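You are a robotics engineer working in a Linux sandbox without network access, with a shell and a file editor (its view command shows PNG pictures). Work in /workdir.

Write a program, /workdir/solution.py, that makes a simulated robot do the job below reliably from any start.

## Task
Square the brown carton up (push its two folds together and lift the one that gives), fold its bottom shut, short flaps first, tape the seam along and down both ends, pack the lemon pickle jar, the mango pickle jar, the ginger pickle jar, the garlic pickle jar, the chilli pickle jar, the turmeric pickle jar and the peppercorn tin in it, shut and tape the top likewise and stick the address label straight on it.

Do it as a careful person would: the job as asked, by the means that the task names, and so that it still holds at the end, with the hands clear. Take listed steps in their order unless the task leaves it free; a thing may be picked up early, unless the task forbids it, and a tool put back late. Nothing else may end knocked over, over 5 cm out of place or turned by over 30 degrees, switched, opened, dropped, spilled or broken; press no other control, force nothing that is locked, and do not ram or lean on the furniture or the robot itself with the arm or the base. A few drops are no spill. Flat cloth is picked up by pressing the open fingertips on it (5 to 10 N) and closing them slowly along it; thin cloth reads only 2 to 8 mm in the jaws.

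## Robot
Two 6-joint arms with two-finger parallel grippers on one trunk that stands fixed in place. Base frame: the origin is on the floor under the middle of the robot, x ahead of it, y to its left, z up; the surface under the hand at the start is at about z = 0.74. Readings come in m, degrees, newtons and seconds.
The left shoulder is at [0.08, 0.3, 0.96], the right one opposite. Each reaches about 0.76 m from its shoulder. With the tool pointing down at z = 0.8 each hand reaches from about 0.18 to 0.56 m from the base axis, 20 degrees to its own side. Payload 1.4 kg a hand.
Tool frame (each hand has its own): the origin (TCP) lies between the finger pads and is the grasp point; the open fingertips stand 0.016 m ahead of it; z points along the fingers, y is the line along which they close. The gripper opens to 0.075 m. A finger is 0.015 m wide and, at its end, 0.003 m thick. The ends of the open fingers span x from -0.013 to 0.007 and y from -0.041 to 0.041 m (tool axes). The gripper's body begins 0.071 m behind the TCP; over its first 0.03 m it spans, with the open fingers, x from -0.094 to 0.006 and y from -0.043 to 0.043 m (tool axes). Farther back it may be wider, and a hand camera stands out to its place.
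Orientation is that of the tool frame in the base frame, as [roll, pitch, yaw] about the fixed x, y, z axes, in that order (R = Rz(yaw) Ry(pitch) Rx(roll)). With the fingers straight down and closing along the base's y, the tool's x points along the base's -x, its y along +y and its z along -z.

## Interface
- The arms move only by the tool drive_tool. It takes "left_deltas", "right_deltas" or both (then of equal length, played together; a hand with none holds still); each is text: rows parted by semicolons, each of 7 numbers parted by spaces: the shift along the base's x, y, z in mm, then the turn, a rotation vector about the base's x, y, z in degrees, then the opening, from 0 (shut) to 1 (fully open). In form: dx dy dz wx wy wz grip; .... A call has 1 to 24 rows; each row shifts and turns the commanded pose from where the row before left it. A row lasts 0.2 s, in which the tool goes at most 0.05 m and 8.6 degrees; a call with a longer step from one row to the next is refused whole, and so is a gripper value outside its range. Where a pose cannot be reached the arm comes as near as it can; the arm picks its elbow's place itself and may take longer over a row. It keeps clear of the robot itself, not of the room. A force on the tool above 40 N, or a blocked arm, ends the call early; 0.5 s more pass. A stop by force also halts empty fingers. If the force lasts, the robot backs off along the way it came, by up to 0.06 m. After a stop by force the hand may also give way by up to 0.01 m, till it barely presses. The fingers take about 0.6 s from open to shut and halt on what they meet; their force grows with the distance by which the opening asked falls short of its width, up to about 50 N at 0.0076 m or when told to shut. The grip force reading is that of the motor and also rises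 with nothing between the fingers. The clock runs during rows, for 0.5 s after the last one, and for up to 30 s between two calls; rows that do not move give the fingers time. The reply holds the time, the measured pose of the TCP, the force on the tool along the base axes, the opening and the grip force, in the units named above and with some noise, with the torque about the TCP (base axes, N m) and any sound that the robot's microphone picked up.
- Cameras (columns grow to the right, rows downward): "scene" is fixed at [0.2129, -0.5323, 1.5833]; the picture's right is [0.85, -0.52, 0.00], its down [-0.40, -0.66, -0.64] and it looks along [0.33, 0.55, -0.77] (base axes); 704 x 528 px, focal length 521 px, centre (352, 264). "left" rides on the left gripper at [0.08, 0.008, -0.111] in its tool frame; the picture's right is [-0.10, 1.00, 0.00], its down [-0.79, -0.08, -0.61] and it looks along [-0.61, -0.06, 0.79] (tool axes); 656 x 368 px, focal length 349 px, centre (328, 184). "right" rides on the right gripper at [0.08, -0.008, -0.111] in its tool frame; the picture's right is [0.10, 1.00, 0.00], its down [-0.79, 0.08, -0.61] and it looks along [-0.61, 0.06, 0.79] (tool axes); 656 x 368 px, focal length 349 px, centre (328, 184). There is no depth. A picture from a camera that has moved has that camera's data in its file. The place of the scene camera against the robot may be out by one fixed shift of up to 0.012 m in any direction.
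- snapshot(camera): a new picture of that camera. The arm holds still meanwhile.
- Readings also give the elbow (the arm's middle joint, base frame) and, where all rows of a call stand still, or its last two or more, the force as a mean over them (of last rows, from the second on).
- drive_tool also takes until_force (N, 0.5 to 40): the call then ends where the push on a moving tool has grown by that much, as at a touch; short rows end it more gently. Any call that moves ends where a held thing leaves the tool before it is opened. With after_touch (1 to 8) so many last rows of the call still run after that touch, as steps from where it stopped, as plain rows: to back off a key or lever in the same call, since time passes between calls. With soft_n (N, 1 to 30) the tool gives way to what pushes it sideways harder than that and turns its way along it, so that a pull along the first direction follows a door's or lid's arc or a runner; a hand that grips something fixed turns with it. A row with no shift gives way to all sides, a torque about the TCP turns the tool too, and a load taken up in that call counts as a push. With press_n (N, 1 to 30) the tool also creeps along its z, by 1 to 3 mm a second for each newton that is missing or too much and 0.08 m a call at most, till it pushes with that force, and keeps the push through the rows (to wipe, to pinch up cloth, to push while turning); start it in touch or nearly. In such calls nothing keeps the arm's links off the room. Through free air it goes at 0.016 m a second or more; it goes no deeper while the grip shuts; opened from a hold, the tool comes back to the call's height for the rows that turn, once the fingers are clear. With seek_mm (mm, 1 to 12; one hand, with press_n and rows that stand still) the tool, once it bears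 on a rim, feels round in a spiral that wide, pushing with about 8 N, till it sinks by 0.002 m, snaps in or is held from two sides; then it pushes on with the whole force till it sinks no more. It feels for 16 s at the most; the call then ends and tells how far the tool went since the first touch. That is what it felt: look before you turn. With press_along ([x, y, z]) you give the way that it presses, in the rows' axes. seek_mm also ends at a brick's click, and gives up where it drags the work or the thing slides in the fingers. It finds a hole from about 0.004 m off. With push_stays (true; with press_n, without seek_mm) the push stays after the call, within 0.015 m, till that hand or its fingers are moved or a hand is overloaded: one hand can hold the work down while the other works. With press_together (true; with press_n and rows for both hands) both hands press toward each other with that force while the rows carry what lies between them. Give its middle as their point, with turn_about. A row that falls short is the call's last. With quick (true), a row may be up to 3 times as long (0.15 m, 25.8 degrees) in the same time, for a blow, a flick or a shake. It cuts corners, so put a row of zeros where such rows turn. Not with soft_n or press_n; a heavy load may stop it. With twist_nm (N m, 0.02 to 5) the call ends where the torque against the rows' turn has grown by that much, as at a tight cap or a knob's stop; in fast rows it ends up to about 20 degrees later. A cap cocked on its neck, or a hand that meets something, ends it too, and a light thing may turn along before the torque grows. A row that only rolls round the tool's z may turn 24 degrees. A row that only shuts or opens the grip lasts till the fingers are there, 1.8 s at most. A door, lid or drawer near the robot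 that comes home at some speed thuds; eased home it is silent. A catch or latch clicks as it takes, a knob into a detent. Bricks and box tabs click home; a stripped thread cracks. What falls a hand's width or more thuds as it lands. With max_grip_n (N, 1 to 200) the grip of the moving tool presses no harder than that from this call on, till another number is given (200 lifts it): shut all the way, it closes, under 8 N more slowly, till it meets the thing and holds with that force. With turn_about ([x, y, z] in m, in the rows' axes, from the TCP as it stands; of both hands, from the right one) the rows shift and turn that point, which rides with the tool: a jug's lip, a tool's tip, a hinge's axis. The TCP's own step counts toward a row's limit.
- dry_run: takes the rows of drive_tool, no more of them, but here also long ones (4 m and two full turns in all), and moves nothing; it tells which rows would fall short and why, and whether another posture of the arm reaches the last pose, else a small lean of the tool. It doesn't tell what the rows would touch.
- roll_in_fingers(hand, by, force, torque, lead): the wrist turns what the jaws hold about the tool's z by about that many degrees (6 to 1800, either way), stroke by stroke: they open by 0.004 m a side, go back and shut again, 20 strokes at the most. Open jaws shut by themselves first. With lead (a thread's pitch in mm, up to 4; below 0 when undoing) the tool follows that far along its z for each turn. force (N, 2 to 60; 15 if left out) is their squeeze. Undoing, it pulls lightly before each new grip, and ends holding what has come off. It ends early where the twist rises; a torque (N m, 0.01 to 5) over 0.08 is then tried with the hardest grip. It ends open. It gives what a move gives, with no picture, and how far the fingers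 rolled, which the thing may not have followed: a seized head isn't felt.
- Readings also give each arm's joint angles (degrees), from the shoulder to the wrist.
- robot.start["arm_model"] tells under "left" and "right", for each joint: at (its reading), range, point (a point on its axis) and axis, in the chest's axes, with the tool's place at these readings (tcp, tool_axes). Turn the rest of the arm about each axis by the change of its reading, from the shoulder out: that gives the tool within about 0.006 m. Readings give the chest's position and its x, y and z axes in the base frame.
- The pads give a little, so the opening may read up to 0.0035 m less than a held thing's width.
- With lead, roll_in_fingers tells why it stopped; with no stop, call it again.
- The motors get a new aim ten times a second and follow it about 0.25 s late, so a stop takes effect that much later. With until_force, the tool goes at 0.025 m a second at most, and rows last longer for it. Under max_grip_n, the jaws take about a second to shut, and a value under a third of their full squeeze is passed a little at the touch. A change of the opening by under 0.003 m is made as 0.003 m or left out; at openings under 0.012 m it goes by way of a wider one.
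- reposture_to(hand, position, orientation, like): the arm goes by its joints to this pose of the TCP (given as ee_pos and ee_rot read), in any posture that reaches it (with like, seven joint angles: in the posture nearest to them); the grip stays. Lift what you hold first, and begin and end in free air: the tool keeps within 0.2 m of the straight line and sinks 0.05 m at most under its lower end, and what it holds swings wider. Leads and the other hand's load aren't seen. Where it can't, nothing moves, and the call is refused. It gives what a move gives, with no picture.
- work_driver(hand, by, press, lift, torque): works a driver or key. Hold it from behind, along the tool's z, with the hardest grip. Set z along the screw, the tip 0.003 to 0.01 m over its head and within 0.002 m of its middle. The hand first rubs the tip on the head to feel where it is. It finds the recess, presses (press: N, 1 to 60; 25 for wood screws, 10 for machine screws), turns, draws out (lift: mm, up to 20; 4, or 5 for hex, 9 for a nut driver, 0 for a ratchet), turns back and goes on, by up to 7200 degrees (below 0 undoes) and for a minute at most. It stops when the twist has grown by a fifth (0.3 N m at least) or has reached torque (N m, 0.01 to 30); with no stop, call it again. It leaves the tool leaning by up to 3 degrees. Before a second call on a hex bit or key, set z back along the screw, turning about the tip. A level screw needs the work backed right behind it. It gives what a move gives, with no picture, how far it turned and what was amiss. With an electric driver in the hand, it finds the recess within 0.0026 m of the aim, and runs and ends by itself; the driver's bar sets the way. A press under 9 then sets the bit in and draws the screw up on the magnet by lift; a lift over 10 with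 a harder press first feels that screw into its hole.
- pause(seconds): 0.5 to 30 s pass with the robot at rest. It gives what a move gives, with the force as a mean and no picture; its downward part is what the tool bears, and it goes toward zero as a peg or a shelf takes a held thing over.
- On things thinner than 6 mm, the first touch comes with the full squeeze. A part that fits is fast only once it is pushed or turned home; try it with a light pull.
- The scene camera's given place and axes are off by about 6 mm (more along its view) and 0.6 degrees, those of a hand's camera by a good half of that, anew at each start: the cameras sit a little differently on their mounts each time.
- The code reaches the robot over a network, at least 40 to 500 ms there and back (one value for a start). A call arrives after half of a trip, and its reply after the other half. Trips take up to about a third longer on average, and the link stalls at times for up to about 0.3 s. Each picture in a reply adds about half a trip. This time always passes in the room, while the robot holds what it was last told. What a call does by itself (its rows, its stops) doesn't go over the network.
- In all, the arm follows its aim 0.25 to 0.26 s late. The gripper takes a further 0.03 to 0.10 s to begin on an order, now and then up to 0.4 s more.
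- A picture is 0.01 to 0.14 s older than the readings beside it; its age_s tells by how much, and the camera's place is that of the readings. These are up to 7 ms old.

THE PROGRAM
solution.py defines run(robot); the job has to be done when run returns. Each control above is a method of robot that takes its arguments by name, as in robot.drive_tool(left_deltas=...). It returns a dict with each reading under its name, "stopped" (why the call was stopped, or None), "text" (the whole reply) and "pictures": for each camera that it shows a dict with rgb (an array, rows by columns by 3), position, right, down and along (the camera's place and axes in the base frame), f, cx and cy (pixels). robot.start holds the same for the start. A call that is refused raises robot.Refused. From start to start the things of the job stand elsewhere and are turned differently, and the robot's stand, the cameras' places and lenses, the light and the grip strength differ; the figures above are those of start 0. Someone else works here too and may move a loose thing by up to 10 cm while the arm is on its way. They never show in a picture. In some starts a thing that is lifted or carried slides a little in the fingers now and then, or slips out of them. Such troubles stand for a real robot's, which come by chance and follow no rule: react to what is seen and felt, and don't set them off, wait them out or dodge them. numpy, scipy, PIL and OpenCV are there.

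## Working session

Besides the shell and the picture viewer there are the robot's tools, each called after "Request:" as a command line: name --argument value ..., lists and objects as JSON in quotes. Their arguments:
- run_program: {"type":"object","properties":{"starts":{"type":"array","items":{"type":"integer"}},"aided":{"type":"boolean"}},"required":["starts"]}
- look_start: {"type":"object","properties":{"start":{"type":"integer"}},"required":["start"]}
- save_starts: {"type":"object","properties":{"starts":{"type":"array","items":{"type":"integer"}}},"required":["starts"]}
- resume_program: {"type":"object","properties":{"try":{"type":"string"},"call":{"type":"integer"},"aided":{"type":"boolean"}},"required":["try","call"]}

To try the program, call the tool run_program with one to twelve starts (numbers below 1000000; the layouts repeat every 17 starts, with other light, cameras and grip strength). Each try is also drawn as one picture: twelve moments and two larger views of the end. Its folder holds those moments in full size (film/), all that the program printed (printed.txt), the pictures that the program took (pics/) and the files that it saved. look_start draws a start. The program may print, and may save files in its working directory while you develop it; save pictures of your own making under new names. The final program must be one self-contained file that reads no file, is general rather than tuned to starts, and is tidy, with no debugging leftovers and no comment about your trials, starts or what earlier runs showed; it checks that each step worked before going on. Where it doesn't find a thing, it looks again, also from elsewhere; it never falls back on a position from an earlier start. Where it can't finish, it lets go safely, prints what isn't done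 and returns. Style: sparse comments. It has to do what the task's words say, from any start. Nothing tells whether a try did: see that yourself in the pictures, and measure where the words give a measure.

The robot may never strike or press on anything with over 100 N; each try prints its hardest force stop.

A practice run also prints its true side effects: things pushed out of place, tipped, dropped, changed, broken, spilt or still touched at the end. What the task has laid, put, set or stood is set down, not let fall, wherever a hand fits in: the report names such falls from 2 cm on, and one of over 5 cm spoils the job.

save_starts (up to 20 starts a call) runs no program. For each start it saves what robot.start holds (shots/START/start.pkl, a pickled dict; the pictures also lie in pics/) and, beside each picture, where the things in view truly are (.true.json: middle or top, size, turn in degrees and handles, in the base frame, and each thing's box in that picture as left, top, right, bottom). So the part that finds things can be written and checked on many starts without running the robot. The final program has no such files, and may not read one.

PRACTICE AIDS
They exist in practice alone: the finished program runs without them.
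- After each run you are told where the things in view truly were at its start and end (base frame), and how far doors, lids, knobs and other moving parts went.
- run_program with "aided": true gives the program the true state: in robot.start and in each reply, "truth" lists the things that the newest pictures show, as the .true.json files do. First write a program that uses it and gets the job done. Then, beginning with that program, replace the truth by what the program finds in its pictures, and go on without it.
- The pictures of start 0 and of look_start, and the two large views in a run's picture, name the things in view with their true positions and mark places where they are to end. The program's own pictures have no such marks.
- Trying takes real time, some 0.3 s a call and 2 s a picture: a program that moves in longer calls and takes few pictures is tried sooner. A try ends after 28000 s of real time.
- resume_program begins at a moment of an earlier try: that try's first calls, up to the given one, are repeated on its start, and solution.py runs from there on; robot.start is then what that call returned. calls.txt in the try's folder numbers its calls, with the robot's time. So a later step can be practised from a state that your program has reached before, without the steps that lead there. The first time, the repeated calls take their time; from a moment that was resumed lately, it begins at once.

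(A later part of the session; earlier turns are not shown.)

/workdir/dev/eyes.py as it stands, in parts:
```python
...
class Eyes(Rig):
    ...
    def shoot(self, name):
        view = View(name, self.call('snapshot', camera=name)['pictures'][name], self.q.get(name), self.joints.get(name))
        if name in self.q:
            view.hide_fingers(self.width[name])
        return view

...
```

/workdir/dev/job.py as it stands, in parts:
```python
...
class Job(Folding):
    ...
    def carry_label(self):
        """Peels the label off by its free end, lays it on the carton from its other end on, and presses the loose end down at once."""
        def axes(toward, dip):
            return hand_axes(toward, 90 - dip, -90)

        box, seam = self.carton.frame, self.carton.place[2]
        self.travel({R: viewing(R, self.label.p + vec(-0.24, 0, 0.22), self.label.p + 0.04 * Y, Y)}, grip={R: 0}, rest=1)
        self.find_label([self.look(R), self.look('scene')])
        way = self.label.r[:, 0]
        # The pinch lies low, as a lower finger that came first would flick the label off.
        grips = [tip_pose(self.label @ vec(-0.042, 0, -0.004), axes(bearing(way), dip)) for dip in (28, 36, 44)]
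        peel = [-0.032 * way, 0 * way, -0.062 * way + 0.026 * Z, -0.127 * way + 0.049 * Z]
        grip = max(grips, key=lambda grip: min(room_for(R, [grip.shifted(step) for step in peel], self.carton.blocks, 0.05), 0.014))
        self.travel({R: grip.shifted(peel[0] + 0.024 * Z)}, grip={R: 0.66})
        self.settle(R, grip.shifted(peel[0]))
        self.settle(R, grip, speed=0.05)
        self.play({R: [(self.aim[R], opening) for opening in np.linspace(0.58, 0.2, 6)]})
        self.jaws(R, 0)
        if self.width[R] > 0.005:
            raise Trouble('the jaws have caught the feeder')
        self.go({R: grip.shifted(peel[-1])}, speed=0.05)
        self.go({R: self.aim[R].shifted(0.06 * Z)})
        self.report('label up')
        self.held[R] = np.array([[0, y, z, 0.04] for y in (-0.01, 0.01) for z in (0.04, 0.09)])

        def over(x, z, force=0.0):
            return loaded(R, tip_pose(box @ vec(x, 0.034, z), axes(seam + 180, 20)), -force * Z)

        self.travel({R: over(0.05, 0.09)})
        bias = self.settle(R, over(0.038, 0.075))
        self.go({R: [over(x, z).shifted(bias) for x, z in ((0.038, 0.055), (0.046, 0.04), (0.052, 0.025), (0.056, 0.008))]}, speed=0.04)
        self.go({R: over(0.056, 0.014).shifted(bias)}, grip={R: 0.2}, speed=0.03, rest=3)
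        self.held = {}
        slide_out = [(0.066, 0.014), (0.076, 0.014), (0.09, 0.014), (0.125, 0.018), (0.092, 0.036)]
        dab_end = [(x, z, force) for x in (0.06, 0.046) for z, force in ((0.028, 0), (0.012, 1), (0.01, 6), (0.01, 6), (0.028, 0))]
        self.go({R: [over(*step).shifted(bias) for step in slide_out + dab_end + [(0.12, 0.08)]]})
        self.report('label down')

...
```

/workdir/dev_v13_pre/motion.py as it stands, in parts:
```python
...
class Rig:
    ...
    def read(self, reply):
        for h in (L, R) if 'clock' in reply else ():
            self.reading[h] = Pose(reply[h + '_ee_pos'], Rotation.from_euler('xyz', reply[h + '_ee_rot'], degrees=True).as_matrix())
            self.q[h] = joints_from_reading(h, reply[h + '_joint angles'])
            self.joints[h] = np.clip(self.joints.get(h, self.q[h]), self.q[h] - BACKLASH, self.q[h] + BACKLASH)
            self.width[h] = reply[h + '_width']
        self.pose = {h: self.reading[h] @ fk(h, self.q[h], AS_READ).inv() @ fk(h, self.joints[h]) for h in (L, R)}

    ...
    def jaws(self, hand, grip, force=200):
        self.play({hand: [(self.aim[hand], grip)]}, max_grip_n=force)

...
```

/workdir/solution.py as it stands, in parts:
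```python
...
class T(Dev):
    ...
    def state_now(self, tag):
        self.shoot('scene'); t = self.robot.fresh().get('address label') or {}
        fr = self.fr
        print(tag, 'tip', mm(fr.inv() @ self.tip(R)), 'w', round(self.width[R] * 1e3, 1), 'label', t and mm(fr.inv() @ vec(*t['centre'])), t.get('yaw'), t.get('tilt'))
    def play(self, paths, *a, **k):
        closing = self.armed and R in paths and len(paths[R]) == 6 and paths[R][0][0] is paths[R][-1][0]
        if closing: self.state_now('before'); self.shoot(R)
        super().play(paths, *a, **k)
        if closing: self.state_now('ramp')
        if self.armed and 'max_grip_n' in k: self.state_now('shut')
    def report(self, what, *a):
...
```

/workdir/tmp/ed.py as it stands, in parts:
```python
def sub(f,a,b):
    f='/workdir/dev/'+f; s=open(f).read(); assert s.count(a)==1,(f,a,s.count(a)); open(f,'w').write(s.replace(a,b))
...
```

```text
truly, parts that move: brown carton left top flap turns from 90 (shut) to 0 (open) degrees: 0 at the start, 0 to 0 on the way, 0 at the end; brown carton left wall turns from 90 (shut) to 0 (open) degrees: 2 at the start, 2 to 2 on the way, 2 at the end; brown carton front bottom flap turns from 90 (shut) to 0 (open) degrees: 0 at the start, 0 to 0 on the way, 0 at the end; brown carton left bottom flap turns from 90 (shut) to 0 (open) degrees: 0 at the start, 0 to 0 on the way, 0 at the end; brown carton front top flap turns from 90 (shut) to 0 (open) degrees: 0 at the start, 0 to 0 on the way, 0 at the end; brown carton back bottom flap turns from 90 (shut) to 0 (open) degrees: 0 at the start, 0 to 0 on the way, 0 at the end; brown carton back wall turns from 90 (shut) to 0 (open) degrees: 178 at the start, 178 to 178 on the way, 178 at the end; brown carton back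 top flap turns from 90 (shut) to 0 (open) degrees: 0 at the start, 0 to 0 on the way, 0 at the end
dz -0.007
before tip [-45, 0, -12] w 49.0 label [0, 0, 0] -90.0 0
Trouble stopped in row 6 (right hand): the held thing left the tool; the commanded pose is now the measured one

start 89: the program ran to its end; ended at 59 s after 39 calls; force stops 0; side effects: pc label is still touched; picture: runs/114_start89/film.png
truly, at the start (base frame, m): brown carton middle [0.45, -0.048, 0.742], turned -97.0 degrees; lemon pickle jar middle [0.279, 0.247, 0.775], turned -104.0 degrees; brown carton inside top [0.408, -0.043, 0.824], turned -97.0 degrees; mango pickle jar middle [0.304, 0.142, 0.775], turned 66.0 degrees; ginger pickle jar middle [0.429, 0.197, 0.775], turned 83.0 degrees; garlic pickle jar middle [0.317, 0.38, 0.775], turned 171.0 degrees; chilli pickle jar middle [0.543, 0.16, 0.775], turned -97.0 degrees; turmeric pickle jar middle [0.534, 0.277, 0.775], turned 6.0 degrees; peppercorn tin middle [0.404, 0.283, 0.766], turned 45.0 degrees; address label middle [0.738, -0.324, 0.815], turned -100.0 degrees; brown carton left bottom flap middle [0.37, -0.008, 0.748], turned to 0.0 degrees (shut 90.0, open 0.0); brown carton front bottom flap middle [0.362, -0.038, 0.742], turned to -0.0 degrees (shut 90.0, open 0.0); brown carton back bottom flap middle [0.343, -0.197, 0.751], turned to 0.0 degrees (shut 90.0, open 0.0); brown carton left wall middle [0.454, -0.018, 0.748], turned to 2.0 degrees (shut 90.0, open 0.0); brown carton right bottom flap middle [0.343, -0.227, 0.745], turned to -0.0 degrees (shut 90.0, open 0.0); brown carton back wall middle [0.431, -0.207, 0.751], turned to 178.0 degrees (shut 90.0, open 0.0)
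truly, at the end (base frame, m): lemon pickle jar middle [0.279, 0.247, 0.775], turned -104.0 degrees; brown carton inside top [0.408, -0.043, 0.824], turned -97.0 degrees; mango pickle jar middle [0.304, 0.142, 0.775], turned 66.0 degrees; ginger pickle jar middle [0.429, 0.197, 0.775], turned 83.0 degrees; garlic pickle jar middle [0.317, 0.38, 0.775], turned 171.0 degrees; chilli pickle jar middle [0.543, 0.16, 0.775], turned -97.0 degrees; turmeric pickle jar middle [0.534, 0.277, 0.775], turned 6.0 degrees; peppercorn tin middle [0.404, 0.283, 0.766], turned 45.0 degrees; address label middle [0.592, -0.301, 0.883], turned -100.0 degrees; brown carton right top flap middle [0.512, -0.247, 0.745], turned to -0.0 degrees (shut 90.0, open 0.0); brown carton back top flap middle [0.52, -0.218, 0.751], turned to 0.0 degrees (shut 90.0, open 0.0); red tape gun middle [0.433, -0.42, 0.769], turned 0.0 degrees; brown carton right wall middle [0.428, -0.237, 0.745], turned to 2.0 degrees (shut 90.0, open 0.0); brown carton back wall middle [0.431, -0.207, 0.751], turned to 178.0 degrees (shut 90.0, open 0.0); label feeder middle [0.764, -0.328, 0.777], turned -100.0 degrees; brown carton right bottom flap middle [0.343, -0.227, 0.745], turned to -0.0 degrees (shut 90.0, open 0.0)
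truly, parts that move: brown carton left bottom flap turns from 90 (shut) to 0 (open) degrees: 0 at the start, 0 to 0 on the way, 0 at the end; brown carton front bottom flap turns from 90 (shut) to 0 (open) degrees: -0 at the start, -0 to -0 on the way, -0 at the end; brown carton back bottom flap turns from 90 (shut) to 0 (open) degrees: 0 at the start, 0 to 0 on the way, 0 at the end; brown carton left wall turns from 90 (shut) to 0 (open) degrees: 2 at the start, 2 to 2 on the way, 2 at the end; brown carton right bottom flap turns from 90 (shut) to 0 (open) degrees: -0 at the start, -0 to -0 on the way, -0 at the end; brown carton back wall turns from 90 (shut) to 0 (open) degrees: 178 at the start, 178 to 178 on the way, 178 at the end; brown carton left top flap turns from 90 (shut) to 0 (open) degrees: 0 at the start, 0 to 0 on the way, 0 at the end; brown carton front top flap turns from 90 (shut) to 0 (open) degrees: -0 at the start, -0 to -0 on the way, -0 at the end
dz -0.007
before tip [-43, -3, -12] w 48.9 label [0, 0, 0] -100.0 0
ramp tip [-38, -3, -6] w 16.4 label [0, 0, 2] -100.0 0
shut tip [-30, -3, 7] w 0.2 label [6, 1, 13] -99.0 0
up tip [-168, -5, 98] w 0.2 label [-148, -4, 68] -100.0 54

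start 90: the program ran to its end; ended at 56 s after 39 calls; force stops 0; side effects: pc label is still touched; picture: runs/114_start90/film.png
truly, at the start (base frame, m): brown carton middle [0.403, 0.038, 0.742], turned -69.0 degrees; lemon pickle jar middle [0.436, 0.296, 0.775], turned 19.0 degrees; brown carton inside top [0.363, 0.023, 0.823], turned -69.0 degrees; mango pickle jar middle [0.353, 0.232, 0.775], turned -27.0 degrees; ginger pickle jar middle [0.298, 0.366, 0.775], turned 144.0 degrees; garlic pickle jar middle [0.646, 0.294, 0.775], turned 17.0 degrees; chilli pickle jar middle [0.469, 0.209, 0.775], turned -118.0 degrees; turmeric pickle jar middle [0.403, 0.408, 0.775], turned -31.0 degrees; peppercorn tin middle [0.62, 0.145, 0.766], turned -84.0 degrees; address label middle [0.678, -0.339, 0.815], turned -119.0 degrees; brown carton left bottom flap middle [0.313, 0.035, 0.748], turned to 0.0 degrees (shut 90.0, open 0.0); brown carton front bottom flap middle [0.32, 0.006, 0.742], turned to 0.0 degrees (shut 90.0, open 0.0); brown carton left wall middle [0.392, 0.066, 0.748], turned to 2.0 degrees (shut 90.0, open 0.0); brown carton back bottom flap middle [0.378, -0.143, 0.751], turned to 0.0 degrees (shut 90.0, open 0.0); brown carton right bottom flap middle [0.393, -0.17, 0.745], turned to -0.0 degrees (shut 90.0, open 0.0); brown carton back wall middle [0.461, -0.111, 0.751], turned to 178.0 degrees (shut 90.0, open 0.0)
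truly, at the end (base frame, m): lemon pickle jar middle [0.436, 0.296, 0.775], turned 19.0 degrees; brown carton inside top [0.363, 0.023, 0.823], turned -69.0 degrees; mango pickle jar middle [0.353, 0.232, 0.775], turned -27.0 degrees; ginger pickle jar middle [0.298, 0.366, 0.775], turned 144.0 degrees; garlic pickle jar middle [0.646, 0.294, 0.775], turned 17.0 degrees; chilli pickle jar middle [0.469, 0.209, 0.775], turned -118.0 degrees; turmeric pickle jar middle [0.403, 0.408, 0.775], turned -31.0 degrees; address label middle [0.552, -0.272, 0.884], turned -119.0 degrees; red tape gun middle [0.433, -0.37, 0.769], turned 0.0 degrees; brown carton right wall middle [0.472, -0.139, 0.745], turned to 2.0 degrees (shut 90.0, open 0.0); brown carton back wall middle [0.461, -0.111, 0.751], turned to 178.0 degrees (shut 90.0, open 0.0); brown carton right bottom flap middle [0.393, -0.17, 0.745], turned to -0.0 degrees (shut 90.0, open 0.0); brown carton right top flap middle [0.551, -0.108, 0.745], turned to -0.0 degrees (shut 90.0, open 0.0); brown carton back bottom flap middle [0.378, -0.143, 0.751], turned to 0.0 degrees (shut 90.0, open 0.0); brown carton back top flap middle [0.543, -0.079, 0.751], turned to 0.0 degrees (shut 90.0, open 0.0); label feeder middle [0.701, -0.351, 0.777], turned -119.0 degrees
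truly, parts that move: brown carton left bottom flap turns from 90 (shut) to 0 (open) degrees: 0 at the start, 0 to 0 on the way, 0 at the end; brown carton front bottom flap turns from 90 (shut) to 0 (open) degrees: 0 at the start, 0 to 0 on the way, 0 at the end; brown carton left wall turns from 90 (shut) to 0 (open) degrees: 2 at the start, 2 to 2 on the way, 2 at the end; brown carton back bottom flap turns from 90 (shut) to 0 (open) degrees: 0 at the start, 0 to 0 on the way, 0 at the end; brown carton right bottom flap turns from 90 (shut) to 0 (open) degrees: -0 at the start, -0 to -0 on the way, -0 at the end; brown carton back wall turns from 90 (shut) to 0 (open) degrees: 178 at the start, 178 to 178 on the way, 178 at the end; brown carton left top flap turns from 90 (shut) to 0 (open) degrees: 0 at the start, 0 to 0 on the way, 0 at the end; brown carton front top flap turns from 90 (shut) to 0 (open) degrees: 0 at the start, 0 to 0 on the way, 0 at the end
dz 0
before tip [-42, -5, -4] w 49.0 label [0, 0, 0] -119.0 0
ramp tip [-42, -6, -4] w 15.1 label [0, 0, 0] -119.0 0
shut tip [-34, 0, 15] w 0.0 label [10, 8, 13] -118.0 2
up tip [-168, -8, 105] w 0.0 label [-143, -2, 69] -119.0 54

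start 91: the program ran to its end; ended at 61 s after 38 calls; force stops 0; side effects: none; picture: runs/114_start91/film.png
truly, at the start (base frame, m): brown carton middle [0.435, 0.03, 0.742], turned -90.0 degrees; lemon pickle jar middle [0.26, 0.24, 0.775], turned -124.0 degrees; brown carton inside top [0.393, 0.03, 0.823], turned -90.0 degrees; mango pickle jar middle [0.376, 0.186, 0.775], turned -51.0 degrees; ginger pickle jar middle [0.609, 0.344, 0.775], turned -44.0 degrees; garlic pickle jar middle [0.402, 0.403, 0.775], turned 85.0 degrees; chilli pickle jar middle [0.565, 0.22, 0.775], turned 149.0 degrees; turmeric pickle jar middle [0.604, 0.131, 0.775], turned -24.0 degrees; peppercorn tin middle [0.643, 0.263, 0.766], turned 78.0 degrees; address label middle [0.65, -0.31, 0.815], turned -90.0 degrees; brown carton back bottom flap middle [0.346, -0.13, 0.751], turned to 0.0 degrees (shut 90.0, open 0.0); brown carton front bottom flap middle [0.346, 0.03, 0.742], turned to 0.0 degrees (shut 90.0, open 0.0); brown carton left bottom flap middle [0.35, 0.06, 0.748], turned to 0.0 degrees (shut 90.0, open 0.0); brown carton right bottom flap middle [0.35, -0.16, 0.745], turned to -0.0 degrees (shut 90.0, open 0.0); brown carton back wall middle [0.435, -0.13, 0.751], turned to 178.0 degrees (shut 90.0, open 0.0); brown carton left wall middle [0.435, 0.06, 0.748], turned to 2.0 degrees (shut 90.0, open 0.0)
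truly, at the end (base frame, m): lemon pickle jar middle [0.26, 0.24, 0.775], turned -124.0 degrees; mango pickle jar middle [0.376, 0.186, 0.775], turned -51.0 degrees; ginger pickle jar middle [0.609, 0.344, 0.775], turned -44.0 degrees; garlic pickle jar middle [0.402, 0.403, 0.775], turned 85.0 degrees; chilli pickle jar middle [0.565, 0.22, 0.775], turned 149.0 degrees; turmeric pickle jar middle [0.604, 0.131, 0.775], turned -24.0 degrees; peppercorn tin middle [0.643, 0.263, 0.766], turned 78.0 degrees; address label middle [0.663, -0.305, 0.816], turned -79.0 degrees; red tape gun middle [0.433, -0.37, 0.769], turned 0.0 degrees; brown carton right wall middle [0.435, -0.16, 0.745], turned to 2.0 degrees (shut 90.0, open 0.0); brown carton right top flap middle [0.52, -0.16, 0.745], turned to -0.0 degrees (shut 90.0, open 0.0); label feeder middle [0.676, -0.31, 0.777], turned -90.0 degrees; brown carton back wall middle [0.435, -0.13, 0.751], turned to 178.0 degrees (shut 90.0, open 0.0); brown carton back top flap middle [0.524, -0.13, 0.751], turned to 0.0 degrees (shut 90.0, open 0.0); brown carton right bottom flap middle [0.35, -0.16, 0.745], turned to -0.0 degrees (shut 90.0, open 0.0); brown carton back bottom flap middle [0.346, -0.13, 0.751], turned to 0.0 degrees (shut 90.0, open 0.0)
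truly, parts that move: brown carton back bottom flap turns from 90 (shut) to 0 (open) degrees: 0 at the start, 0 to 0 on the way, 0 at the end; brown carton front bottom flap turns from 90 (shut) to 0 (open) degrees: 0 at the start, 0 to 0 on the way, 0 at the end; brown carton left bottom flap turns from 90 (shut) to 0 (open) degrees: 0 at the start, 0 to 0 on the way, 0 at the end; brown carton right bottom flap turns from 90 (shut) to 0 (open) degrees: -0 at the start, -0 to -0 on the way, -0 at the end; brown carton back wall turns from 90 (shut) to 0 (open) degrees: 178 at the start, 178 to 178 on the way, 178 at the end; brown carton left wall turns from 90 (shut) to 0 (open) degrees: 2 at the start, 2 to 2 on the way, 2 at the end; brown carton left top flap turns from 90 (shut) to 0 (open) degrees: 0 at the start, 0 to 0 on the way, 0 at the end; brown carton right wall turns from 90 (shut) to 0 (open) degrees: 2 at the start, 2 to 2 on the way, 2 at the end
dz 0.007
before tip [-43, 0, 3] w 49.2 label [0, 0, 0] -90.0 0
ramp tip [-46, 0, -1] w 15.4 label [0, 0, 0] -90.0 0
shut tip [-38, 0, 10] w 0.0 label [13, 5, 1] -79.0 3
up tip [-170, -2, 112] w 0.0 label [13, 5, 1] -79.0 3
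```

```bash
cd /workdir/tmp; cat fake_out.txt | tail -17 | cut -c1-100; python - <<'E'
from ed import *
sub('job.py',"        # The pinch lies low, as a lower finger that came first would flick the label off.\n","        # A shallow pinch would squeeze the stiff label out of the jaws.\n")
sub('job.py',"vec(-0.042, 0, -0.004)","vec(-0.039, 0, -0.0055)")
sub('job.py',"peel = [-0.032 * way, 0 * way, -0.062 * way + 0.026 * Z, -0.127 * way + 0.049 * Z]","peel = [-0.035 * way, 0 * way, -0.065 * way + 0.026 * Z, -0.13 * way + 0.052 * Z]")
sub('job.py',"        self.play({R: [(self.aim[R], opening) for opening in np.linspace(0.58, 0.2, 6)]})\n","")
sub('job.py',"for x in (0.06, 0.046) for z, force","for x in (0.065, 0.05) for z, force")
E
cd ..; python - <<'E'
s=open('solution.py').read()
s=s.replace("closing = self.armed and R in paths and len(paths[R]) == 6 and paths[R][0][0] is paths[R][-1][0]","closing = self.armed and 'max_grip_n' in k").replace("; self.shoot(R)\n","\n").replace("        if closing: self.state_now('ramp')\n","")
open('solution.py','w').write(s)
E
```

```text
0 cpu 11 robot 890 ch36 le0 [gun 72] [gun 72] <3:58> <7:45> le35 ma46 ma0 gi46 gi0 ga0 ch0 tu0 pe0 [
1 cpu 10 robot 906 pe36 ch36 le0 gi0 [gun 92] [gun 92] <3:56> <3:43> le35 ma0 gi0 ga0 ch0 tu26 tu0 p
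2 cpu 10 robot 887 pe0 gi0 ch0 le0 [gun 137] [gun 137] <2:48> <3:54> le35 ma0 gi0 ga0 ch0 tu0 pe0 [g
3 cpu 11 robot 902 le54 gi0 ma0 [gun 15] [gun 15] <5:15> <7:6> le35 ma0 gi0 ga0 ch26 ch0 tu0 pe36 pe
4 cpu 10 robot 877 ch0 gi0 ma0 [gun 78] [gun 78] <3:48> <3:57> le35 ma0 gi0 ga0 ch0 tu0 pe0 [gun 110
5 cpu 10 robot 892 ch0 le0 ma0 [gun 72] [gun 72] <3:58> <7:45> le35 ma0 gi0 ga36 ga0 ch0 tu0 pe36 pe
6 cpu 12 robot 930 tu26 ch0 ma0 ch0 [gun 72] [gun 72] <3:58> <7:45> le35 ma0 gi26 gi0 ga0 ch0 tu0 pe
7 cpu 9 robot 914 pe36 ch36 tu0 le0 ga0 ma0 [gun 92] [gun 92] <3:56> <3:43> le35 ma0 gi0 ga0 ch0 tu0
8 cpu 11 robot 888 gi36 ga0 ma0 ch0 [gun 72] [gun 72] <3:58> <7:45> le35 ma0 gi0 ga0 ch0 tu0 pe0 [gu
9 cpu 12 robot 976 ch46 ma26 gi0 tu0 le0 Rpe36 pe14 le26 [gun 72] [gun 72] <3:58> <7:45> le35 ma0 gi
10 cpu 10 robot 926 tu26 le0 ga0 ma0 [gun 78] [gun 78] <3:48> <3:57> le35 ma0 gi0 ga0 ch26 ch0 tu0 p
11 cpu 11 robot 941 ch46 ga26 pe0 le0 le0 [gun 82] [gun 82] <3:48> <3:49> le35 ma0 gi0 ga0 ch46 ch0 
12 cpu 10 robot 927 tu46 ga26 pe0 le0 gi0 [gun 78] [gun 78] <3:48> <3:57> le35 ma0 gi0 ga0 ch26 ch0 
13 cpu 12 robot 993 ch36 gi0 le0 gi26 [gun 12] [gun 12] <4:13> <6:7> le35 ma36 ma0 gi26 gi0 ga26 ga0
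14 cpu 12 robot 924 pe36 le0 gi0 tu26 [gun 72] [gun 72] <3:58> <7:45> le35 ma0 gi0 ga14 ga0 ch0 tu26
15 cpu 11 robot 911 pe46 gi0 le0 [gun 12] [gun 12] <4:13> <6:7> le35 ma0 gi0 ga0 ch36 ch0 tu26 tu0 p
16 cpu 10 robot 930 pe54 ch0 tu0 ch0 [gun 67] [gun 67] <4:53> <6:63> le35 ma36 ma0 gi36 gi0 ga0 ch0 
```

Request:
run_program --starts '[91,86,88,80,83,87,89]' --aided true

```text
start 91: the program ran to its end; ended at 58 s after 35 calls; force stops 0; side effects: pc label is still touched; picture: runs/115_start91/film.png
truly, at the start (base frame, m): brown carton middle [0.435, 0.03, 0.742], turned -90.0 degrees; lemon pickle jar middle [0.26, 0.24, 0.775], turned -124.0 degrees; brown carton inside top [0.393, 0.03, 0.823], turned -90.0 degrees; mango pickle jar middle [0.376, 0.186, 0.775], turned -51.0 degrees; ginger pickle jar middle [0.609, 0.344, 0.775], turned -44.0 degrees; garlic pickle jar middle [0.402, 0.403, 0.775], turned 85.0 degrees; chilli pickle jar middle [0.565, 0.22, 0.775], turned 149.0 degrees; turmeric pickle jar middle [0.604, 0.131, 0.775], turned -24.0 degrees; peppercorn tin middle [0.643, 0.263, 0.766], turned 78.0 degrees; address label middle [0.65, -0.31, 0.815], turned -90.0 degrees; brown carton back bottom flap middle [0.346, -0.13, 0.751], turned to 0.0 degrees (shut 90.0, open 0.0); brown carton front bottom flap middle [0.346, 0.03, 0.742], turned to 0.0 degrees (shut 90.0, open 0.0); brown carton left bottom flap middle [0.35, 0.06, 0.748], turned to 0.0 degrees (shut 90.0, open 0.0); brown carton right bottom flap middle [0.35, -0.16, 0.745], turned to -0.0 degrees (shut 90.0, open 0.0); brown carton back wall middle [0.435, -0.13, 0.751], turned to 178.0 degrees (shut 90.0, open 0.0); brown carton left wall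 middle [0.435, 0.06, 0.748], turned to 2.0 degrees (shut 90.0, open 0.0)
truly, at the end (base frame, m): lemon pickle jar middle [0.26, 0.24, 0.775], turned -124.0 degrees; mango pickle jar middle [0.376, 0.186, 0.775], turned -51.0 degrees; ginger pickle jar middle [0.609, 0.344, 0.775], turned -44.0 degrees; garlic pickle jar middle [0.402, 0.403, 0.775], turned 85.0 degrees; chilli pickle jar middle [0.565, 0.22, 0.775], turned 149.0 degrees; turmeric pickle jar middle [0.604, 0.131, 0.775], turned -24.0 degrees; peppercorn tin middle [0.643, 0.263, 0.766], turned 78.0 degrees; address label middle [0.509, -0.309, 0.89], turned -90.0 degrees; red tape gun middle [0.433, -0.37, 0.769], turned 0.0 degrees; brown carton right wall middle [0.435, -0.16, 0.745], turned to 2.0 degrees (shut 90.0, open 0.0); brown carton right top flap middle [0.52, -0.16, 0.745], turned to -0.0 degrees (shut 90.0, open 0.0); brown carton back wall middle [0.435, -0.13, 0.751], turned to 178.0 degrees (shut 90.0, open 0.0); label feeder middle [0.675, -0.31, 0.777], turned -90.0 degrees; brown carton back top flap middle [0.524, -0.13, 0.751], turned to 0.0 degrees (shut 90.0, open 0.0); brown carton right bottom flap middle [0.35, -0.16, 0.745], turned to -0.0 degrees (shut 90.0, open 0.0); brown carton back bottom flap middle [0.346, -0.13, 0.751], turned to 0.0 degrees (shut 90.0, open 0.0)
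truly, parts that move: brown carton back bottom flap turns from 90 (shut) to 0 (open) degrees: 0 at the start, 0 to 0 on the way, 0 at the end; brown carton front bottom flap turns from 90 (shut) to 0 (open) degrees: 0 at the start, 0 to 0 on the way, 0 at the end; brown carton left bottom flap turns from 90 (shut) to 0 (open) degrees: 0 at the start, 0 to 0 on the way, 0 at the end; brown carton right bottom flap turns from 90 (shut) to 0 (open) degrees: -0 at the start, -0 to -0 on the way, -0 at the end; brown carton back wall turns from 90 (shut) to 0 (open) degrees: 178 at the start, 178 to 178 on the way, 178 at the end; brown carton left wall turns from 90 (shut) to 0 (open) degrees: 2 at the start, 2 to 2 on the way, 2 at the end; brown carton left top flap turns from 90 (shut) to 0 (open) degrees: 0 at the start, 0 to 0 on the way, 0 at the end; brown carton right wall turns from 90 (shut) to 0 (open) degrees: 2 at the start, 2 to 2 on the way, 2 at the end
dz 0.007
before tip [-38, 2, 1] w 49.2 label [0, 0, 0] -90.0 0
shut tip [-27, 2, 14] w 0.1 label [16, 0, 13] -90.0 1
up tip [-167, 2, 112] w 0.1 label [-141, 1, 75] -90.0 54

start 86: the program ran to its end; ended at 46 s after 34 calls; force stops 0; side effects: pc label is still touched; picture: runs/115_start86/film.png
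truly, at the start (base frame, m): brown carton middle [0.396, -0.011, 0.742], turned -100.0 degrees; lemon pickle jar middle [0.498, 0.161, 0.775], turned 104.0 degrees; brown carton inside top [0.354, -0.003, 0.823], turned -100.0 degrees; mango pickle jar middle [0.265, 0.215, 0.775], turned 162.0 degrees; ginger pickle jar middle [0.386, 0.178, 0.775], turned -117.0 degrees; garlic pickle jar middle [0.505, 0.296, 0.775], turned 149.0 degrees; chilli pickle jar middle [0.585, 0.089, 0.775], turned -107.0 degrees; turmeric pickle jar middle [0.619, 0.296, 0.775], turned 59.0 degrees; peppercorn tin middle [0.579, -0.012, 0.766], turned 5.0 degrees; address label middle [0.649, -0.354, 0.815], turned -66.0 degrees; brown carton back bottom flap middle [0.28, -0.152, 0.751], turned to 0.0 degrees (shut 90.0, open 0.0); brown carton back wall middle [0.367, -0.168, 0.751], turned to 178.0 degrees (shut 90.0, open 0.0); brown carton right bottom flap middle [0.278, -0.182, 0.745], turned to -0.0 degrees (shut 90.0, open 0.0); brown carton right wall middle [0.361, -0.198, 0.745], turned to 2.0 degrees (shut 90.0, open 0.0); brown carton front bottom flap middle [0.308, 0.005, 0.742], turned to 0.0 degrees (shut 90.0, open 0.0); brown carton back top flap middle [0.454, -0.184, 0.751], turned to 0.0 degrees (shut 90.0, open 0.0)
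truly, at the end (base frame, m): lemon pickle jar middle [0.498, 0.161, 0.775], turned 104.0 degrees; brown carton inside top [0.354, -0.003, 0.823], turned -100.0 degrees; mango pickle jar middle [0.265, 0.215, 0.775], turned 162.0 degrees; ginger pickle jar middle [0.386, 0.178, 0.775], turned -117.0 degrees; garlic pickle jar middle [0.505, 0.296, 0.775], turned 149.0 degrees; chilli pickle jar middle [0.585, 0.089, 0.775], turned -107.0 degrees; turmeric pickle jar middle [0.619, 0.296, 0.775], turned 59.0 degrees; peppercorn tin middle [0.579, -0.012, 0.766], turned 5.0 degrees; address label middle [0.519, -0.411, 0.89], turned -76.0 degrees; red tape gun middle [0.383, -0.42, 0.769], turned 0.0 degrees; label feeder middle [0.673, -0.344, 0.777], turned -66.0 degrees; brown carton right top flap middle [0.445, -0.213, 0.745], turned to -0.0 degrees (shut 90.0, open 0.0); lemon half middle [0.385, -0.635, 0.757], turned -90.0 degrees; lemon coaster middle [0.385, -0.635, 0.743], turned -90.0 degrees; brown carton back top flap middle [0.454, -0.184, 0.751], turned to 0.0 degrees (shut 90.0, open 0.0); wooden plunger middle [0.475, -0.685, 0.765], turned -90.0 degrees
truly, parts that move: brown carton back bottom flap turns from 90 (shut) to 0 (open) degrees: 0 at the start, 0 to 0 on the way, 0 at the end; brown carton back wall turns from 90 (shut) to 0 (open) degrees: 178 at the start, 178 to 178 on the way, 178 at the end; brown carton right bottom flap turns from 90 (shut) to 0 (open) degrees: -0 at the start, -0 to -0 on the way, -0 at the end; brown carton right wall turns from 90 (shut) to 0 (open) degrees: 2 at the start, 2 to 2 on the way, 2 at the end; brown carton front bottom flap turns from 90 (shut) to 0 (open) degrees: 0 at the start, 0 to 0 on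 the way, 0 at the end; brown carton back top flap turns from 90 (shut) to 0 (open) degrees: 0 at the start, 0 to 0 on the way, 0 at the end; brown carton left bottom flap turns from 90 (shut) to 0 (open) degrees: 0 at the start, 0 to 0 on the way, 0 at the end; brown carton left wall turns from 90 (shut) to 0 (open) degrees: 2 at the start, 2 to 2 on the way, 2 at the end
dz 0
before tip [-44, 3, -6] w 49.2 label [0, 0, 0] -66.0 0
shut tip [-37, -2, 10] w 0.0 label [9, -4, 12] -67.0 0
up tip [-172, 4, 106] w 0.0 label [-142, 1, 75] -76.0 50

start 88: the program ran to its end; ended at 48 s after 35 calls; force stops 0; side effects: pc label is still touched; picture: runs/115_start88/film.png
truly, at the start (base frame, m): brown carton middle [0.365, 0.053, 0.742], turned -57.0 degrees; lemon pickle jar middle [0.65, -0.011, 0.775], turned 153.0 degrees; brown carton inside top [0.33, 0.031, 0.823], turned -57.0 degrees; mango pickle jar middle [0.331, 0.281, 0.775], turned -77.0 degrees; ginger pickle jar middle [0.423, 0.238, 0.775], turned 60.0 degrees; garlic pickle jar middle [0.454, 0.376, 0.775], turned 16.0 degrees; chilli pickle jar middle [0.622, 0.294, 0.775], turned -132.0 degrees; turmeric pickle jar middle [0.539, 0.199, 0.775], turned 169.0 degrees; peppercorn tin middle [0.65, 0.206, 0.766], turned 170.0 degrees; address label middle [0.667, -0.339, 0.815], turned -90.0 degrees; brown carton left top flap middle [0.421, 0.125, 0.748], turned to 0.0 degrees (shut 90.0, open 0.0); brown carton left wall middle [0.349, 0.079, 0.748], turned to 2.0 degrees (shut 90.0, open 0.0); brown carton front bottom flap middle [0.291, 0.005, 0.742], turned to 0.0 degrees (shut 90.0, open 0.0); brown carton left bottom flap middle [0.278, 0.033, 0.748], turned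 to 0.0 degrees (shut 90.0, open 0.0); brown carton front top flap middle [0.44, 0.101, 0.742], turned to 0.0 degrees (shut 90.0, open 0.0); brown carton back bottom flap middle [0.377, -0.129, 0.751], turned to 0.0 degrees (shut 90.0, open 0.0)
truly, at the end (base frame, m): lemon pickle jar middle [0.65, -0.011, 0.775], turned 153.0 degrees; mango pickle jar middle [0.331, 0.281, 0.775], turned -77.0 degrees; ginger pickle jar middle [0.423, 0.238, 0.775], turned 60.0 degrees; garlic pickle jar middle [0.454, 0.376, 0.775], turned 16.0 degrees; chilli pickle jar middle [0.622, 0.294, 0.775], turned -132.0 degrees; turmeric pickle jar middle [0.539, 0.199, 0.775], turned 169.0 degrees; peppercorn tin middle [0.65, 0.206, 0.766], turned 170.0 degrees; address label middle [0.518, -0.336, 0.882], turned -88.0 degrees; red tape gun middle [0.434, -0.37, 0.769], turned 0.0 degrees; label feeder middle [0.695, -0.34, 0.777], turned -90.0 degrees; brown carton right bottom flap middle [0.396, -0.152, 0.745], turned to -0.0 degrees (shut 90.0, open 0.0); brown carton back bottom flap middle [0.377, -0.129, 0.751], turned to 0.0 degrees (shut 90.0, open 0.0); brown carton right wall middle [0.468, -0.107, 0.745], turned to 2.0 degrees (shut 90.0, open 0.0); brown carton left top flap middle [0.421, 0.125, 0.748], turned to 0.0 degrees (shut 90.0, open 0.0); brown carton back wall middle [0.452, -0.081, 0.751], turned to 178.0 degrees (shut 90.0, open 0.0); brown carton left bottom flap middle [0.278, 0.033, 0.748], turned to 0.0 degrees (shut 90.0, open 0.0)
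truly, parts that move: brown carton left top flap turns from 90 (shut) to 0 (open) degrees: 0 at the start, 0 to 0 on the way, 0 at the end; brown carton left wall turns from 90 (shut) to 0 (open) degrees: 2 at the start, 2 to 2 on the way, 2 at the end; brown carton front bottom flap turns from 90 (shut) to 0 (open) degrees: 0 at the start, 0 to 0 on the way, 0 at the end; brown carton left bottom flap turns from 90 (shut) to 0 (open) degrees: 0 at the start, 0 to 0 on the way, 0 at the end; brown carton front top flap turns from 90 (shut) to 0 (open) degrees: 0 at the start, 0 to 0 on the way, 0 at the end; brown carton back bottom flap turns from 90 (shut) to 0 (open) degrees: 0 at the start, 0 to 0 on the way, 0 at the end; brown carton back wall turns from 90 (shut) to 0 (open) degrees: 178 at the start, 178 to 178 on the way, 178 at the end; brown carton back top flap turns from 90 (shut) to 0 (open) degrees: 0 at the start, 0 to 0 on the way, 0 at the end
dz -0.007
before tip [-44, -2, -14] w 49.0 label [0, 0, 0] -90.0 0
shut tip [-32, -2, 7] w 0.3 label [8, 3, 13] -88.0 0
up tip [-172, 0, 98] w 0.3 label [-148, 3, 67] -88.0 53

start 80: the program ran to its end; ended at 64 s after 36 calls; force stops 0; side effects: pc label is still touched; picture: runs/115_start80/film.png
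truly, at the start (base frame, m): brown carton middle [0.449, -0.055, 0.742], turned -83.0 degrees; lemon pickle jar middle [0.316, 0.128, 0.775], turned 96.0 degrees; brown carton inside top [0.407, -0.06, 0.823], turned -83.0 degrees; mango pickle jar middle [0.463, 0.352, 0.775], turned -175.0 degrees; ginger pickle jar middle [0.501, 0.265, 0.775], turned -133.0 degrees; garlic pickle jar middle [0.566, 0.153, 0.775], turned -18.0 degrees; chilli pickle jar middle [0.622, 0.281, 0.775], turned 155.0 degrees; turmeric pickle jar middle [0.674, 0.08, 0.775], turned -58.0 degrees; peppercorn tin middle [0.433, 0.132, 0.766], turned 103.0 degrees; address label middle [0.778, -0.341, 0.815], turned -95.0 degrees; brown carton front bottom flap middle [0.361, -0.066, 0.742], turned to 0.0 degrees (shut 90.0, open 0.0); brown carton left bottom flap middle [0.361, -0.035, 0.748], turned to 0.0 degrees (shut 90.0, open 0.0); brown carton back bottom flap middle [0.381, -0.224, 0.751], turned to 0.0 degrees (shut 90.0, open 0.0); brown carton left wall middle [0.445, -0.025, 0.748], turned to 2.0 degrees (shut 90.0, open 0.0); brown carton right bottom flap middle [0.389, -0.254, 0.745], turned to -0.0 degrees (shut 90.0, open 0.0); brown carton back wall middle [0.469, -0.213, 0.751], turned to 178.0 degrees (shut 90.0, open 0.0)
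truly, at the end (base frame, m): lemon pickle jar middle [0.316, 0.128, 0.775], turned 96.0 degrees; brown carton inside top [0.407, -0.06, 0.823], turned -83.0 degrees; mango pickle jar middle [0.463, 0.352, 0.775], turned -175.0 degrees; ginger pickle jar middle [0.501, 0.265, 0.775], turned -133.0 degrees; garlic pickle jar middle [0.566, 0.153, 0.775], turned -18.0 degrees; chilli pickle jar middle [0.622, 0.281, 0.775], turned 155.0 degrees; peppercorn tin middle [0.433, 0.132, 0.766], turned 103.0 degrees; address label middle [0.636, -0.331, 0.89], turned -94.0 degrees; red tape gun middle [0.483, -0.42, 0.769], turned 0.0 degrees; brown carton right top flap middle [0.557, -0.232, 0.745], turned to -0.0 degrees (shut 90.0, open 0.0); brown carton back top flap middle [0.557, -0.202, 0.751], turned to 0.0 degrees (shut 90.0, open 0.0); brown carton right wall middle [0.473, -0.243, 0.745], turned to 2.0 degrees (shut 90.0, open 0.0); brown carton back wall middle [0.469, -0.213, 0.751], turned to 178.0 degrees (shut 90.0, open 0.0); label feeder middle [0.804, -0.343, 0.777], turned -95.0 degrees; brown carton right bottom flap middle [0.389, -0.254, 0.745], turned to -0.0 degrees (shut 90.0, open 0.0); brown carton back bottom flap middle [0.381, -0.224, 0.751], turned to 0.0 degrees (shut 90.0, open 0.0)
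truly, parts that move: brown carton front bottom flap turns from 90 (shut) to 0 (open) degrees: 0 at the start, 0 to 0 on the way, 0 at the end; brown carton left bottom flap turns from 90 (shut) to 0 (open) degrees: 0 at the start, 0 to 0 on the way, 0 at the end; brown carton back bottom flap turns from 90 (shut) to 0 (open) degrees: 0 at the start, 0 to 0 on the way, 0 at the end; brown carton left wall turns from 90 (shut) to 0 (open) degrees: 2 at the start, 2 to 2 on the way, 2 at the end; brown carton right bottom flap turns from 90 (shut) to 0 (open) degrees: -0 at the start, -0 to -0 on the way, -0 at the end; brown carton back wall turns from 90 (shut) to 0 (open) degrees: 178 at the start, 178 to 178 on the way, 178 at the end; brown carton left top flap turns from 90 (shut) to 0 (open) degrees: 0 at the start, 0 to 0 on the way, 0 at the end; brown carton front top flap turns from 90 (shut) to 0 (open) degrees: 0 at the start, 0 to 0 on the way, 0 at the end
dz 0.007
before tip [-41, -3, 2] w 49.0 label [0, 0, 0] -95.0 0
shut tip [-34, -3, 15] w 0.0 label [12, 1, 13] -94.0 0
up tip [-171, -5, 112] w 0.0 label [-142, -2, 75] -94.0 54

start 83: the program ran to its end; ended at 50 s after 36 calls; force stops 0; side effects: pc label is still touched; picture: runs/115_start83/film.png
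truly, at the start (base frame, m): brown carton middle [0.438, 0.056, 0.742], turned -72.0 degrees; lemon pickle jar middle [0.324, 0.236, 0.775], turned 138.0 degrees; brown carton inside top [0.398, 0.043, 0.823], turned -72.0 degrees; mango pickle jar middle [0.394, 0.385, 0.775], turned -36.0 degrees; ginger pickle jar middle [0.479, 0.234, 0.775], turned -75.0 degrees; garlic pickle jar middle [0.505, 0.375, 0.775], turned 111.0 degrees; chilli pickle jar middle [0.409, 0.476, 0.775], turned 161.0 degrees; turmeric pickle jar middle [0.591, 0.297, 0.775], turned -91.0 degrees; peppercorn tin middle [0.649, 0.033, 0.766], turned 156.0 degrees; address label middle [0.671, -0.297, 0.815], turned -123.0 degrees; brown carton front bottom flap middle [0.353, 0.029, 0.742], turned to 0.0 degrees (shut 90.0, open 0.0); brown carton left bottom flap middle [0.348, 0.059, 0.748], turned to 0.0 degrees (shut 90.0, open 0.0); brown carton back bottom flap middle [0.403, -0.123, 0.751], turned to 0.0 degrees (shut 90.0, open 0.0); brown carton left wall middle [0.428, 0.085, 0.748], turned to 2.0 degrees (shut 90.0, open 0.0); brown carton right bottom flap middle [0.416, -0.151, 0.745], turned to -0.0 degrees (shut 90.0, open 0.0); brown carton back wall middle [0.487, -0.096, 0.751], turned to 178.0 degrees (shut 90.0, open 0.0)
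truly, at the end (base frame, m): lemon pickle jar middle [0.324, 0.236, 0.775], turned 138.0 degrees; brown carton inside top [0.398, 0.043, 0.823], turned -72.0 degrees; mango pickle jar middle [0.394, 0.385, 0.775], turned -36.0 degrees; ginger pickle jar middle [0.479, 0.234, 0.775], turned -75.0 degrees; garlic pickle jar middle [0.505, 0.375, 0.775], turned 111.0 degrees; chilli pickle jar middle [0.409, 0.476, 0.775], turned 161.0 degrees; turmeric pickle jar middle [0.591, 0.297, 0.775], turned -91.0 degrees; peppercorn tin middle [0.649, 0.033, 0.766], turned 156.0 degrees; address label middle [0.543, -0.217, 0.886], turned -121.0 degrees; brown carton right wall middle [0.497, -0.124, 0.745], turned to 2.0 degrees (shut 90.0, open 0.0); brown carton back wall middle [0.487, -0.096, 0.751], turned to 178.0 degrees (shut 90.0, open 0.0); brown carton right bottom flap middle [0.416, -0.151, 0.745], turned to -0.0 degrees (shut 90.0, open 0.0); brown carton right top flap middle [0.577, -0.098, 0.745], turned to -0.0 degrees (shut 90.0, open 0.0); brown carton back bottom flap middle [0.403, -0.123, 0.751], turned to 0.0 degrees (shut 90.0, open 0.0); brown carton back top flap middle [0.572, -0.068, 0.751], turned to 0.0 degrees (shut 90.0, open 0.0); red tape gun middle [0.433, -0.37, 0.769], turned 0.0 degrees
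truly, parts that move: brown carton front bottom flap turns from 90 (shut) to 0 (open) degrees: 0 at the start, 0 to 0 on the way, 0 at the end; brown carton left bottom flap turns from 90 (shut) to 0 (open) degrees: 0 at the start, 0 to 0 on the way, 0 at the end; brown carton back bottom flap turns from 90 (shut) to 0 (open) degrees: 0 at the start, 0 to 0 on the way, 0 at the end; brown carton left wall turns from 90 (shut) to 0 (open) degrees: 2 at the start, 2 to 2 on the way, 2 at the end; brown carton right bottom flap turns from 90 (shut) to 0 (open) degrees: -0 at the start, -0 to -0 on the way, -0 at the end; brown carton back wall turns from 90 (shut) to 0 (open) degrees: 178 at the start, 178 to 178 on the way, 178 at the end; brown carton left top flap turns from 90 (shut) to 0 (open) degrees: 0 at the start, 0 to 0 on the way, 0 at the end; brown carton right wall turns from 90 (shut) to 0 (open) degrees: 2 at the start, 2 to 2 on the way, 2 at the end
dz -0.007
before tip [-38, -1, -13] w 49.8 label [0, 0, 0] -123.0 0
shut tip [-30, -3, 7] w 0.1 label [5, 0, 13] -123.0 0
up tip [-169, -5, 100] w 0.1 label [-151, -3, 71] -121.0 54

start 87: the program ran to its end; ended at 47 s after 31 calls; force stops 0; side effects: pc label feed is still touched; pc label is still touched; picture: runs/115_start87/film.png
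truly, at the start (base frame, m): brown carton middle [0.435, -0.07, 0.742], turned -90.0 degrees; lemon pickle jar middle [0.317, 0.129, 0.775], turned -117.0 degrees; brown carton inside top [0.393, -0.07, 0.823], turned -90.0 degrees; mango pickle jar middle [0.483, 0.282, 0.775], turned -104.0 degrees; ginger pickle jar middle [0.449, 0.101, 0.775], turned -111.0 degrees; garlic pickle jar middle [0.392, 0.271, 0.775], turned -17.0 degrees; chilli pickle jar middle [0.429, 0.181, 0.775], turned 22.0 degrees; turmeric pickle jar middle [0.296, 0.252, 0.775], turned 52.0 degrees; peppercorn tin middle [0.537, 0.171, 0.766], turned 158.0 degrees; address label middle [0.65, -0.41, 0.815], turned -90.0 degrees; brown carton left bottom flap middle [0.35, -0.04, 0.748], turned to 0.0 degrees (shut 90.0, open 0.0); brown carton front bottom flap middle [0.346, -0.07, 0.742], turned to 0.0 degrees (shut 90.0, open 0.0); brown carton left wall middle [0.435, -0.04, 0.748], turned to 2.0 degrees (shut 90.0, open 0.0); brown carton back bottom flap middle [0.346, -0.23, 0.751], turned to 0.0 degrees (shut 90.0, open 0.0); brown carton right bottom flap middle [0.35, -0.26, 0.745], turned to -0.0 degrees (shut 90.0, open 0.0); brown carton back wall middle [0.435, -0.23, 0.751], turned to 178.0 degrees (shut 90.0, open 0.0)
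truly, at the end (base frame, m): lemon pickle jar middle [0.317, 0.129, 0.775], turned -117.0 degrees; mango pickle jar middle [0.483, 0.282, 0.775], turned -104.0 degrees; ginger pickle jar middle [0.449, 0.101, 0.775], turned -111.0 degrees; garlic pickle jar middle [0.392, 0.271, 0.775], turned -17.0 degrees; chilli pickle jar middle [0.429, 0.181, 0.775], turned 22.0 degrees; turmeric pickle jar middle [0.296, 0.252, 0.775], turned 52.0 degrees; peppercorn tin middle [0.537, 0.171, 0.766], turned 158.0 degrees; address label middle [0.651, -0.41, 0.823], turned -90.0 degrees; label feeder middle [0.676, -0.41, 0.777], turned -90.0 degrees; red tape gun middle [0.433, -0.47, 0.769], turned 0.0 degrees; brown carton right top flap middle [0.52, -0.26, 0.745], turned to -0.0 degrees (shut 90.0, open 0.0); brown carton back top flap middle [0.524, -0.23, 0.751], turned to 0.0 degrees (shut 90.0, open 0.0); brown carton right wall middle [0.435, -0.26, 0.745], turned to 2.0 degrees (shut 90.0, open 0.0); brown carton back wall middle [0.435, -0.23, 0.751], turned to 178.0 degrees (shut 90.0, open 0.0); brown carton right bottom flap middle [0.35, -0.26, 0.745], turned to -0.0 degrees (shut 90.0, open 0.0); brown carton back bottom flap middle [0.346, -0.23, 0.751], turned to 0.0 degrees (shut 90.0, open 0.0)
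truly, parts that move: brown carton left bottom flap turns from 90 (shut) to 0 (open) degrees: 0 at the start, 0 to 0 on the way, 0 at the end; brown carton front bottom flap turns from 90 (shut) to 0 (open) degrees: 0 at the start, 0 to 0 on the way, 0 at the end; brown carton left wall turns from 90 (shut) to 0 (open) degrees: 2 at the start, 2 to 2 on the way, 2 at the end; brown carton back bottom flap turns from 90 (shut) to 0 (open) degrees: 0 at the start, 0 to 0 on the way, 0 at the end; brown carton right bottom flap turns from 90 (shut) to 0 (open) degrees: -0 at the start, -0 to -0 on the way, -0 at the end; brown carton back wall turns from 90 (shut) to 0 (open) degrees: 178 at the start, 178 to 178 on the way, 178 at the end; brown carton left top flap turns from 90 (shut) to 0 (open) degrees: 0 at the start, 0 to 0 on the way, 0 at the end; brown carton front top flap turns from 90 (shut) to 0 (open) degrees: 0 at the start, 0 to 0 on the way, 0 at the end
dz -0.007
before tip [-38, -3, -13] w 49.9 label [0, 0, 0] -90.0 0
shut tip [-31, -5, -1] w 8.6 label [1, 0, 8] -90.0 0
Trouble the jaws have caught the feeder

start 89: the program ran to its end; ended at 54 s after 35 calls; force stops 0; side effects: pc label is still touched; picture: runs/115_start89/film.png
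truly, at the start (base frame, m): brown carton middle [0.45, -0.048, 0.742], turned -97.0 degrees; lemon pickle jar middle [0.279, 0.247, 0.775], turned -104.0 degrees; brown carton inside top [0.408, -0.043, 0.824], turned -97.0 degrees; mango pickle jar middle [0.304, 0.142, 0.775], turned 66.0 degrees; ginger pickle jar middle [0.429, 0.197, 0.775], turned 83.0 degrees; garlic pickle jar middle [0.317, 0.38, 0.775], turned 171.0 degrees; chilli pickle jar middle [0.543, 0.16, 0.775], turned -97.0 degrees; turmeric pickle jar middle [0.534, 0.277, 0.775], turned 6.0 degrees; peppercorn tin middle [0.404, 0.283, 0.766], turned 45.0 degrees; address label middle [0.738, -0.324, 0.815], turned -100.0 degrees; brown carton left bottom flap middle [0.37, -0.008, 0.748], turned to 0.0 degrees (shut 90.0, open 0.0); brown carton front bottom flap middle [0.362, -0.038, 0.742], turned to -0.0 degrees (shut 90.0, open 0.0); brown carton back bottom flap middle [0.343, -0.197, 0.751], turned to 0.0 degrees (shut 90.0, open 0.0); brown carton left wall middle [0.454, -0.018, 0.748], turned to 2.0 degrees (shut 90.0, open 0.0); brown carton right bottom flap middle [0.343, -0.227, 0.745], turned to -0.0 degrees (shut 90.0, open 0.0); brown carton back wall middle [0.431, -0.207, 0.751], turned to 178.0 degrees (shut 90.0, open 0.0)
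truly, at the end (base frame, m): lemon pickle jar middle [0.279, 0.247, 0.775], turned -104.0 degrees; brown carton inside top [0.408, -0.043, 0.824], turned -97.0 degrees; mango pickle jar middle [0.304, 0.142, 0.775], turned 66.0 degrees; ginger pickle jar middle [0.429, 0.197, 0.775], turned 83.0 degrees; garlic pickle jar middle [0.317, 0.38, 0.775], turned 171.0 degrees; chilli pickle jar middle [0.543, 0.16, 0.775], turned -97.0 degrees; turmeric pickle jar middle [0.534, 0.277, 0.775], turned 6.0 degrees; peppercorn tin middle [0.404, 0.283, 0.766], turned 45.0 degrees; address label middle [0.589, -0.302, 0.883], turned -99.0 degrees; brown carton right top flap middle [0.512, -0.247, 0.745], turned to -0.0 degrees (shut 90.0, open 0.0); brown carton back top flap middle [0.52, -0.218, 0.751], turned to 0.0 degrees (shut 90.0, open 0.0); red tape gun middle [0.433, -0.42, 0.769], turned 0.0 degrees; brown carton right wall middle [0.428, -0.237, 0.745], turned to 2.0 degrees (shut 90.0, open 0.0); brown carton back wall middle [0.431, -0.207, 0.751], turned to 178.0 degrees (shut 90.0, open 0.0); label feeder middle [0.764, -0.328, 0.777], turned -100.0 degrees; brown carton right bottom flap middle [0.343, -0.227, 0.745], turned to -0.0 degrees (shut 90.0, open 0.0)
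truly, parts that move: brown carton left bottom flap turns from 90 (shut) to 0 (open) degrees: 0 at the start, 0 to 0 on the way, 0 at the end; brown carton front bottom flap turns from 90 (shut) to 0 (open) degrees: -0 at the start, -0 to -0 on the way, -0 at the end; brown carton back bottom flap turns from 90 (shut) to 0 (open) degrees: 0 at the start, 0 to 0 on the way, 0 at the end; brown carton left wall turns from 90 (shut) to 0 (open) degrees: 2 at the start, 2 to 2 on the way, 2 at the end; brown carton right bottom flap turns from 90 (shut) to 0 (open) degrees: -0 at the start, -0 to -0 on the way, -0 at the end; brown carton back wall turns from 90 (shut) to 0 (open) degrees: 178 at the start, 178 to 178 on the way, 178 at the end; brown carton left top flap turns from 90 (shut) to 0 (open) degrees: 0 at the start, 0 to 0 on the way, 0 at the end; brown carton front top flap turns from 90 (shut) to 0 (open) degrees: -0 at the start, -0 to -0 on the way, -0 at the end
dz -0.007
before tip [-39, -3, -12] w 48.9 label [0, 0, 0] -100.0 0
shut tip [-28, -2, 8] w 0.2 label [10, 1, 13] -99.0 0
up tip [-171, -6, 98] w 0.2 label [-151, -4, 68] -99.0 54
```

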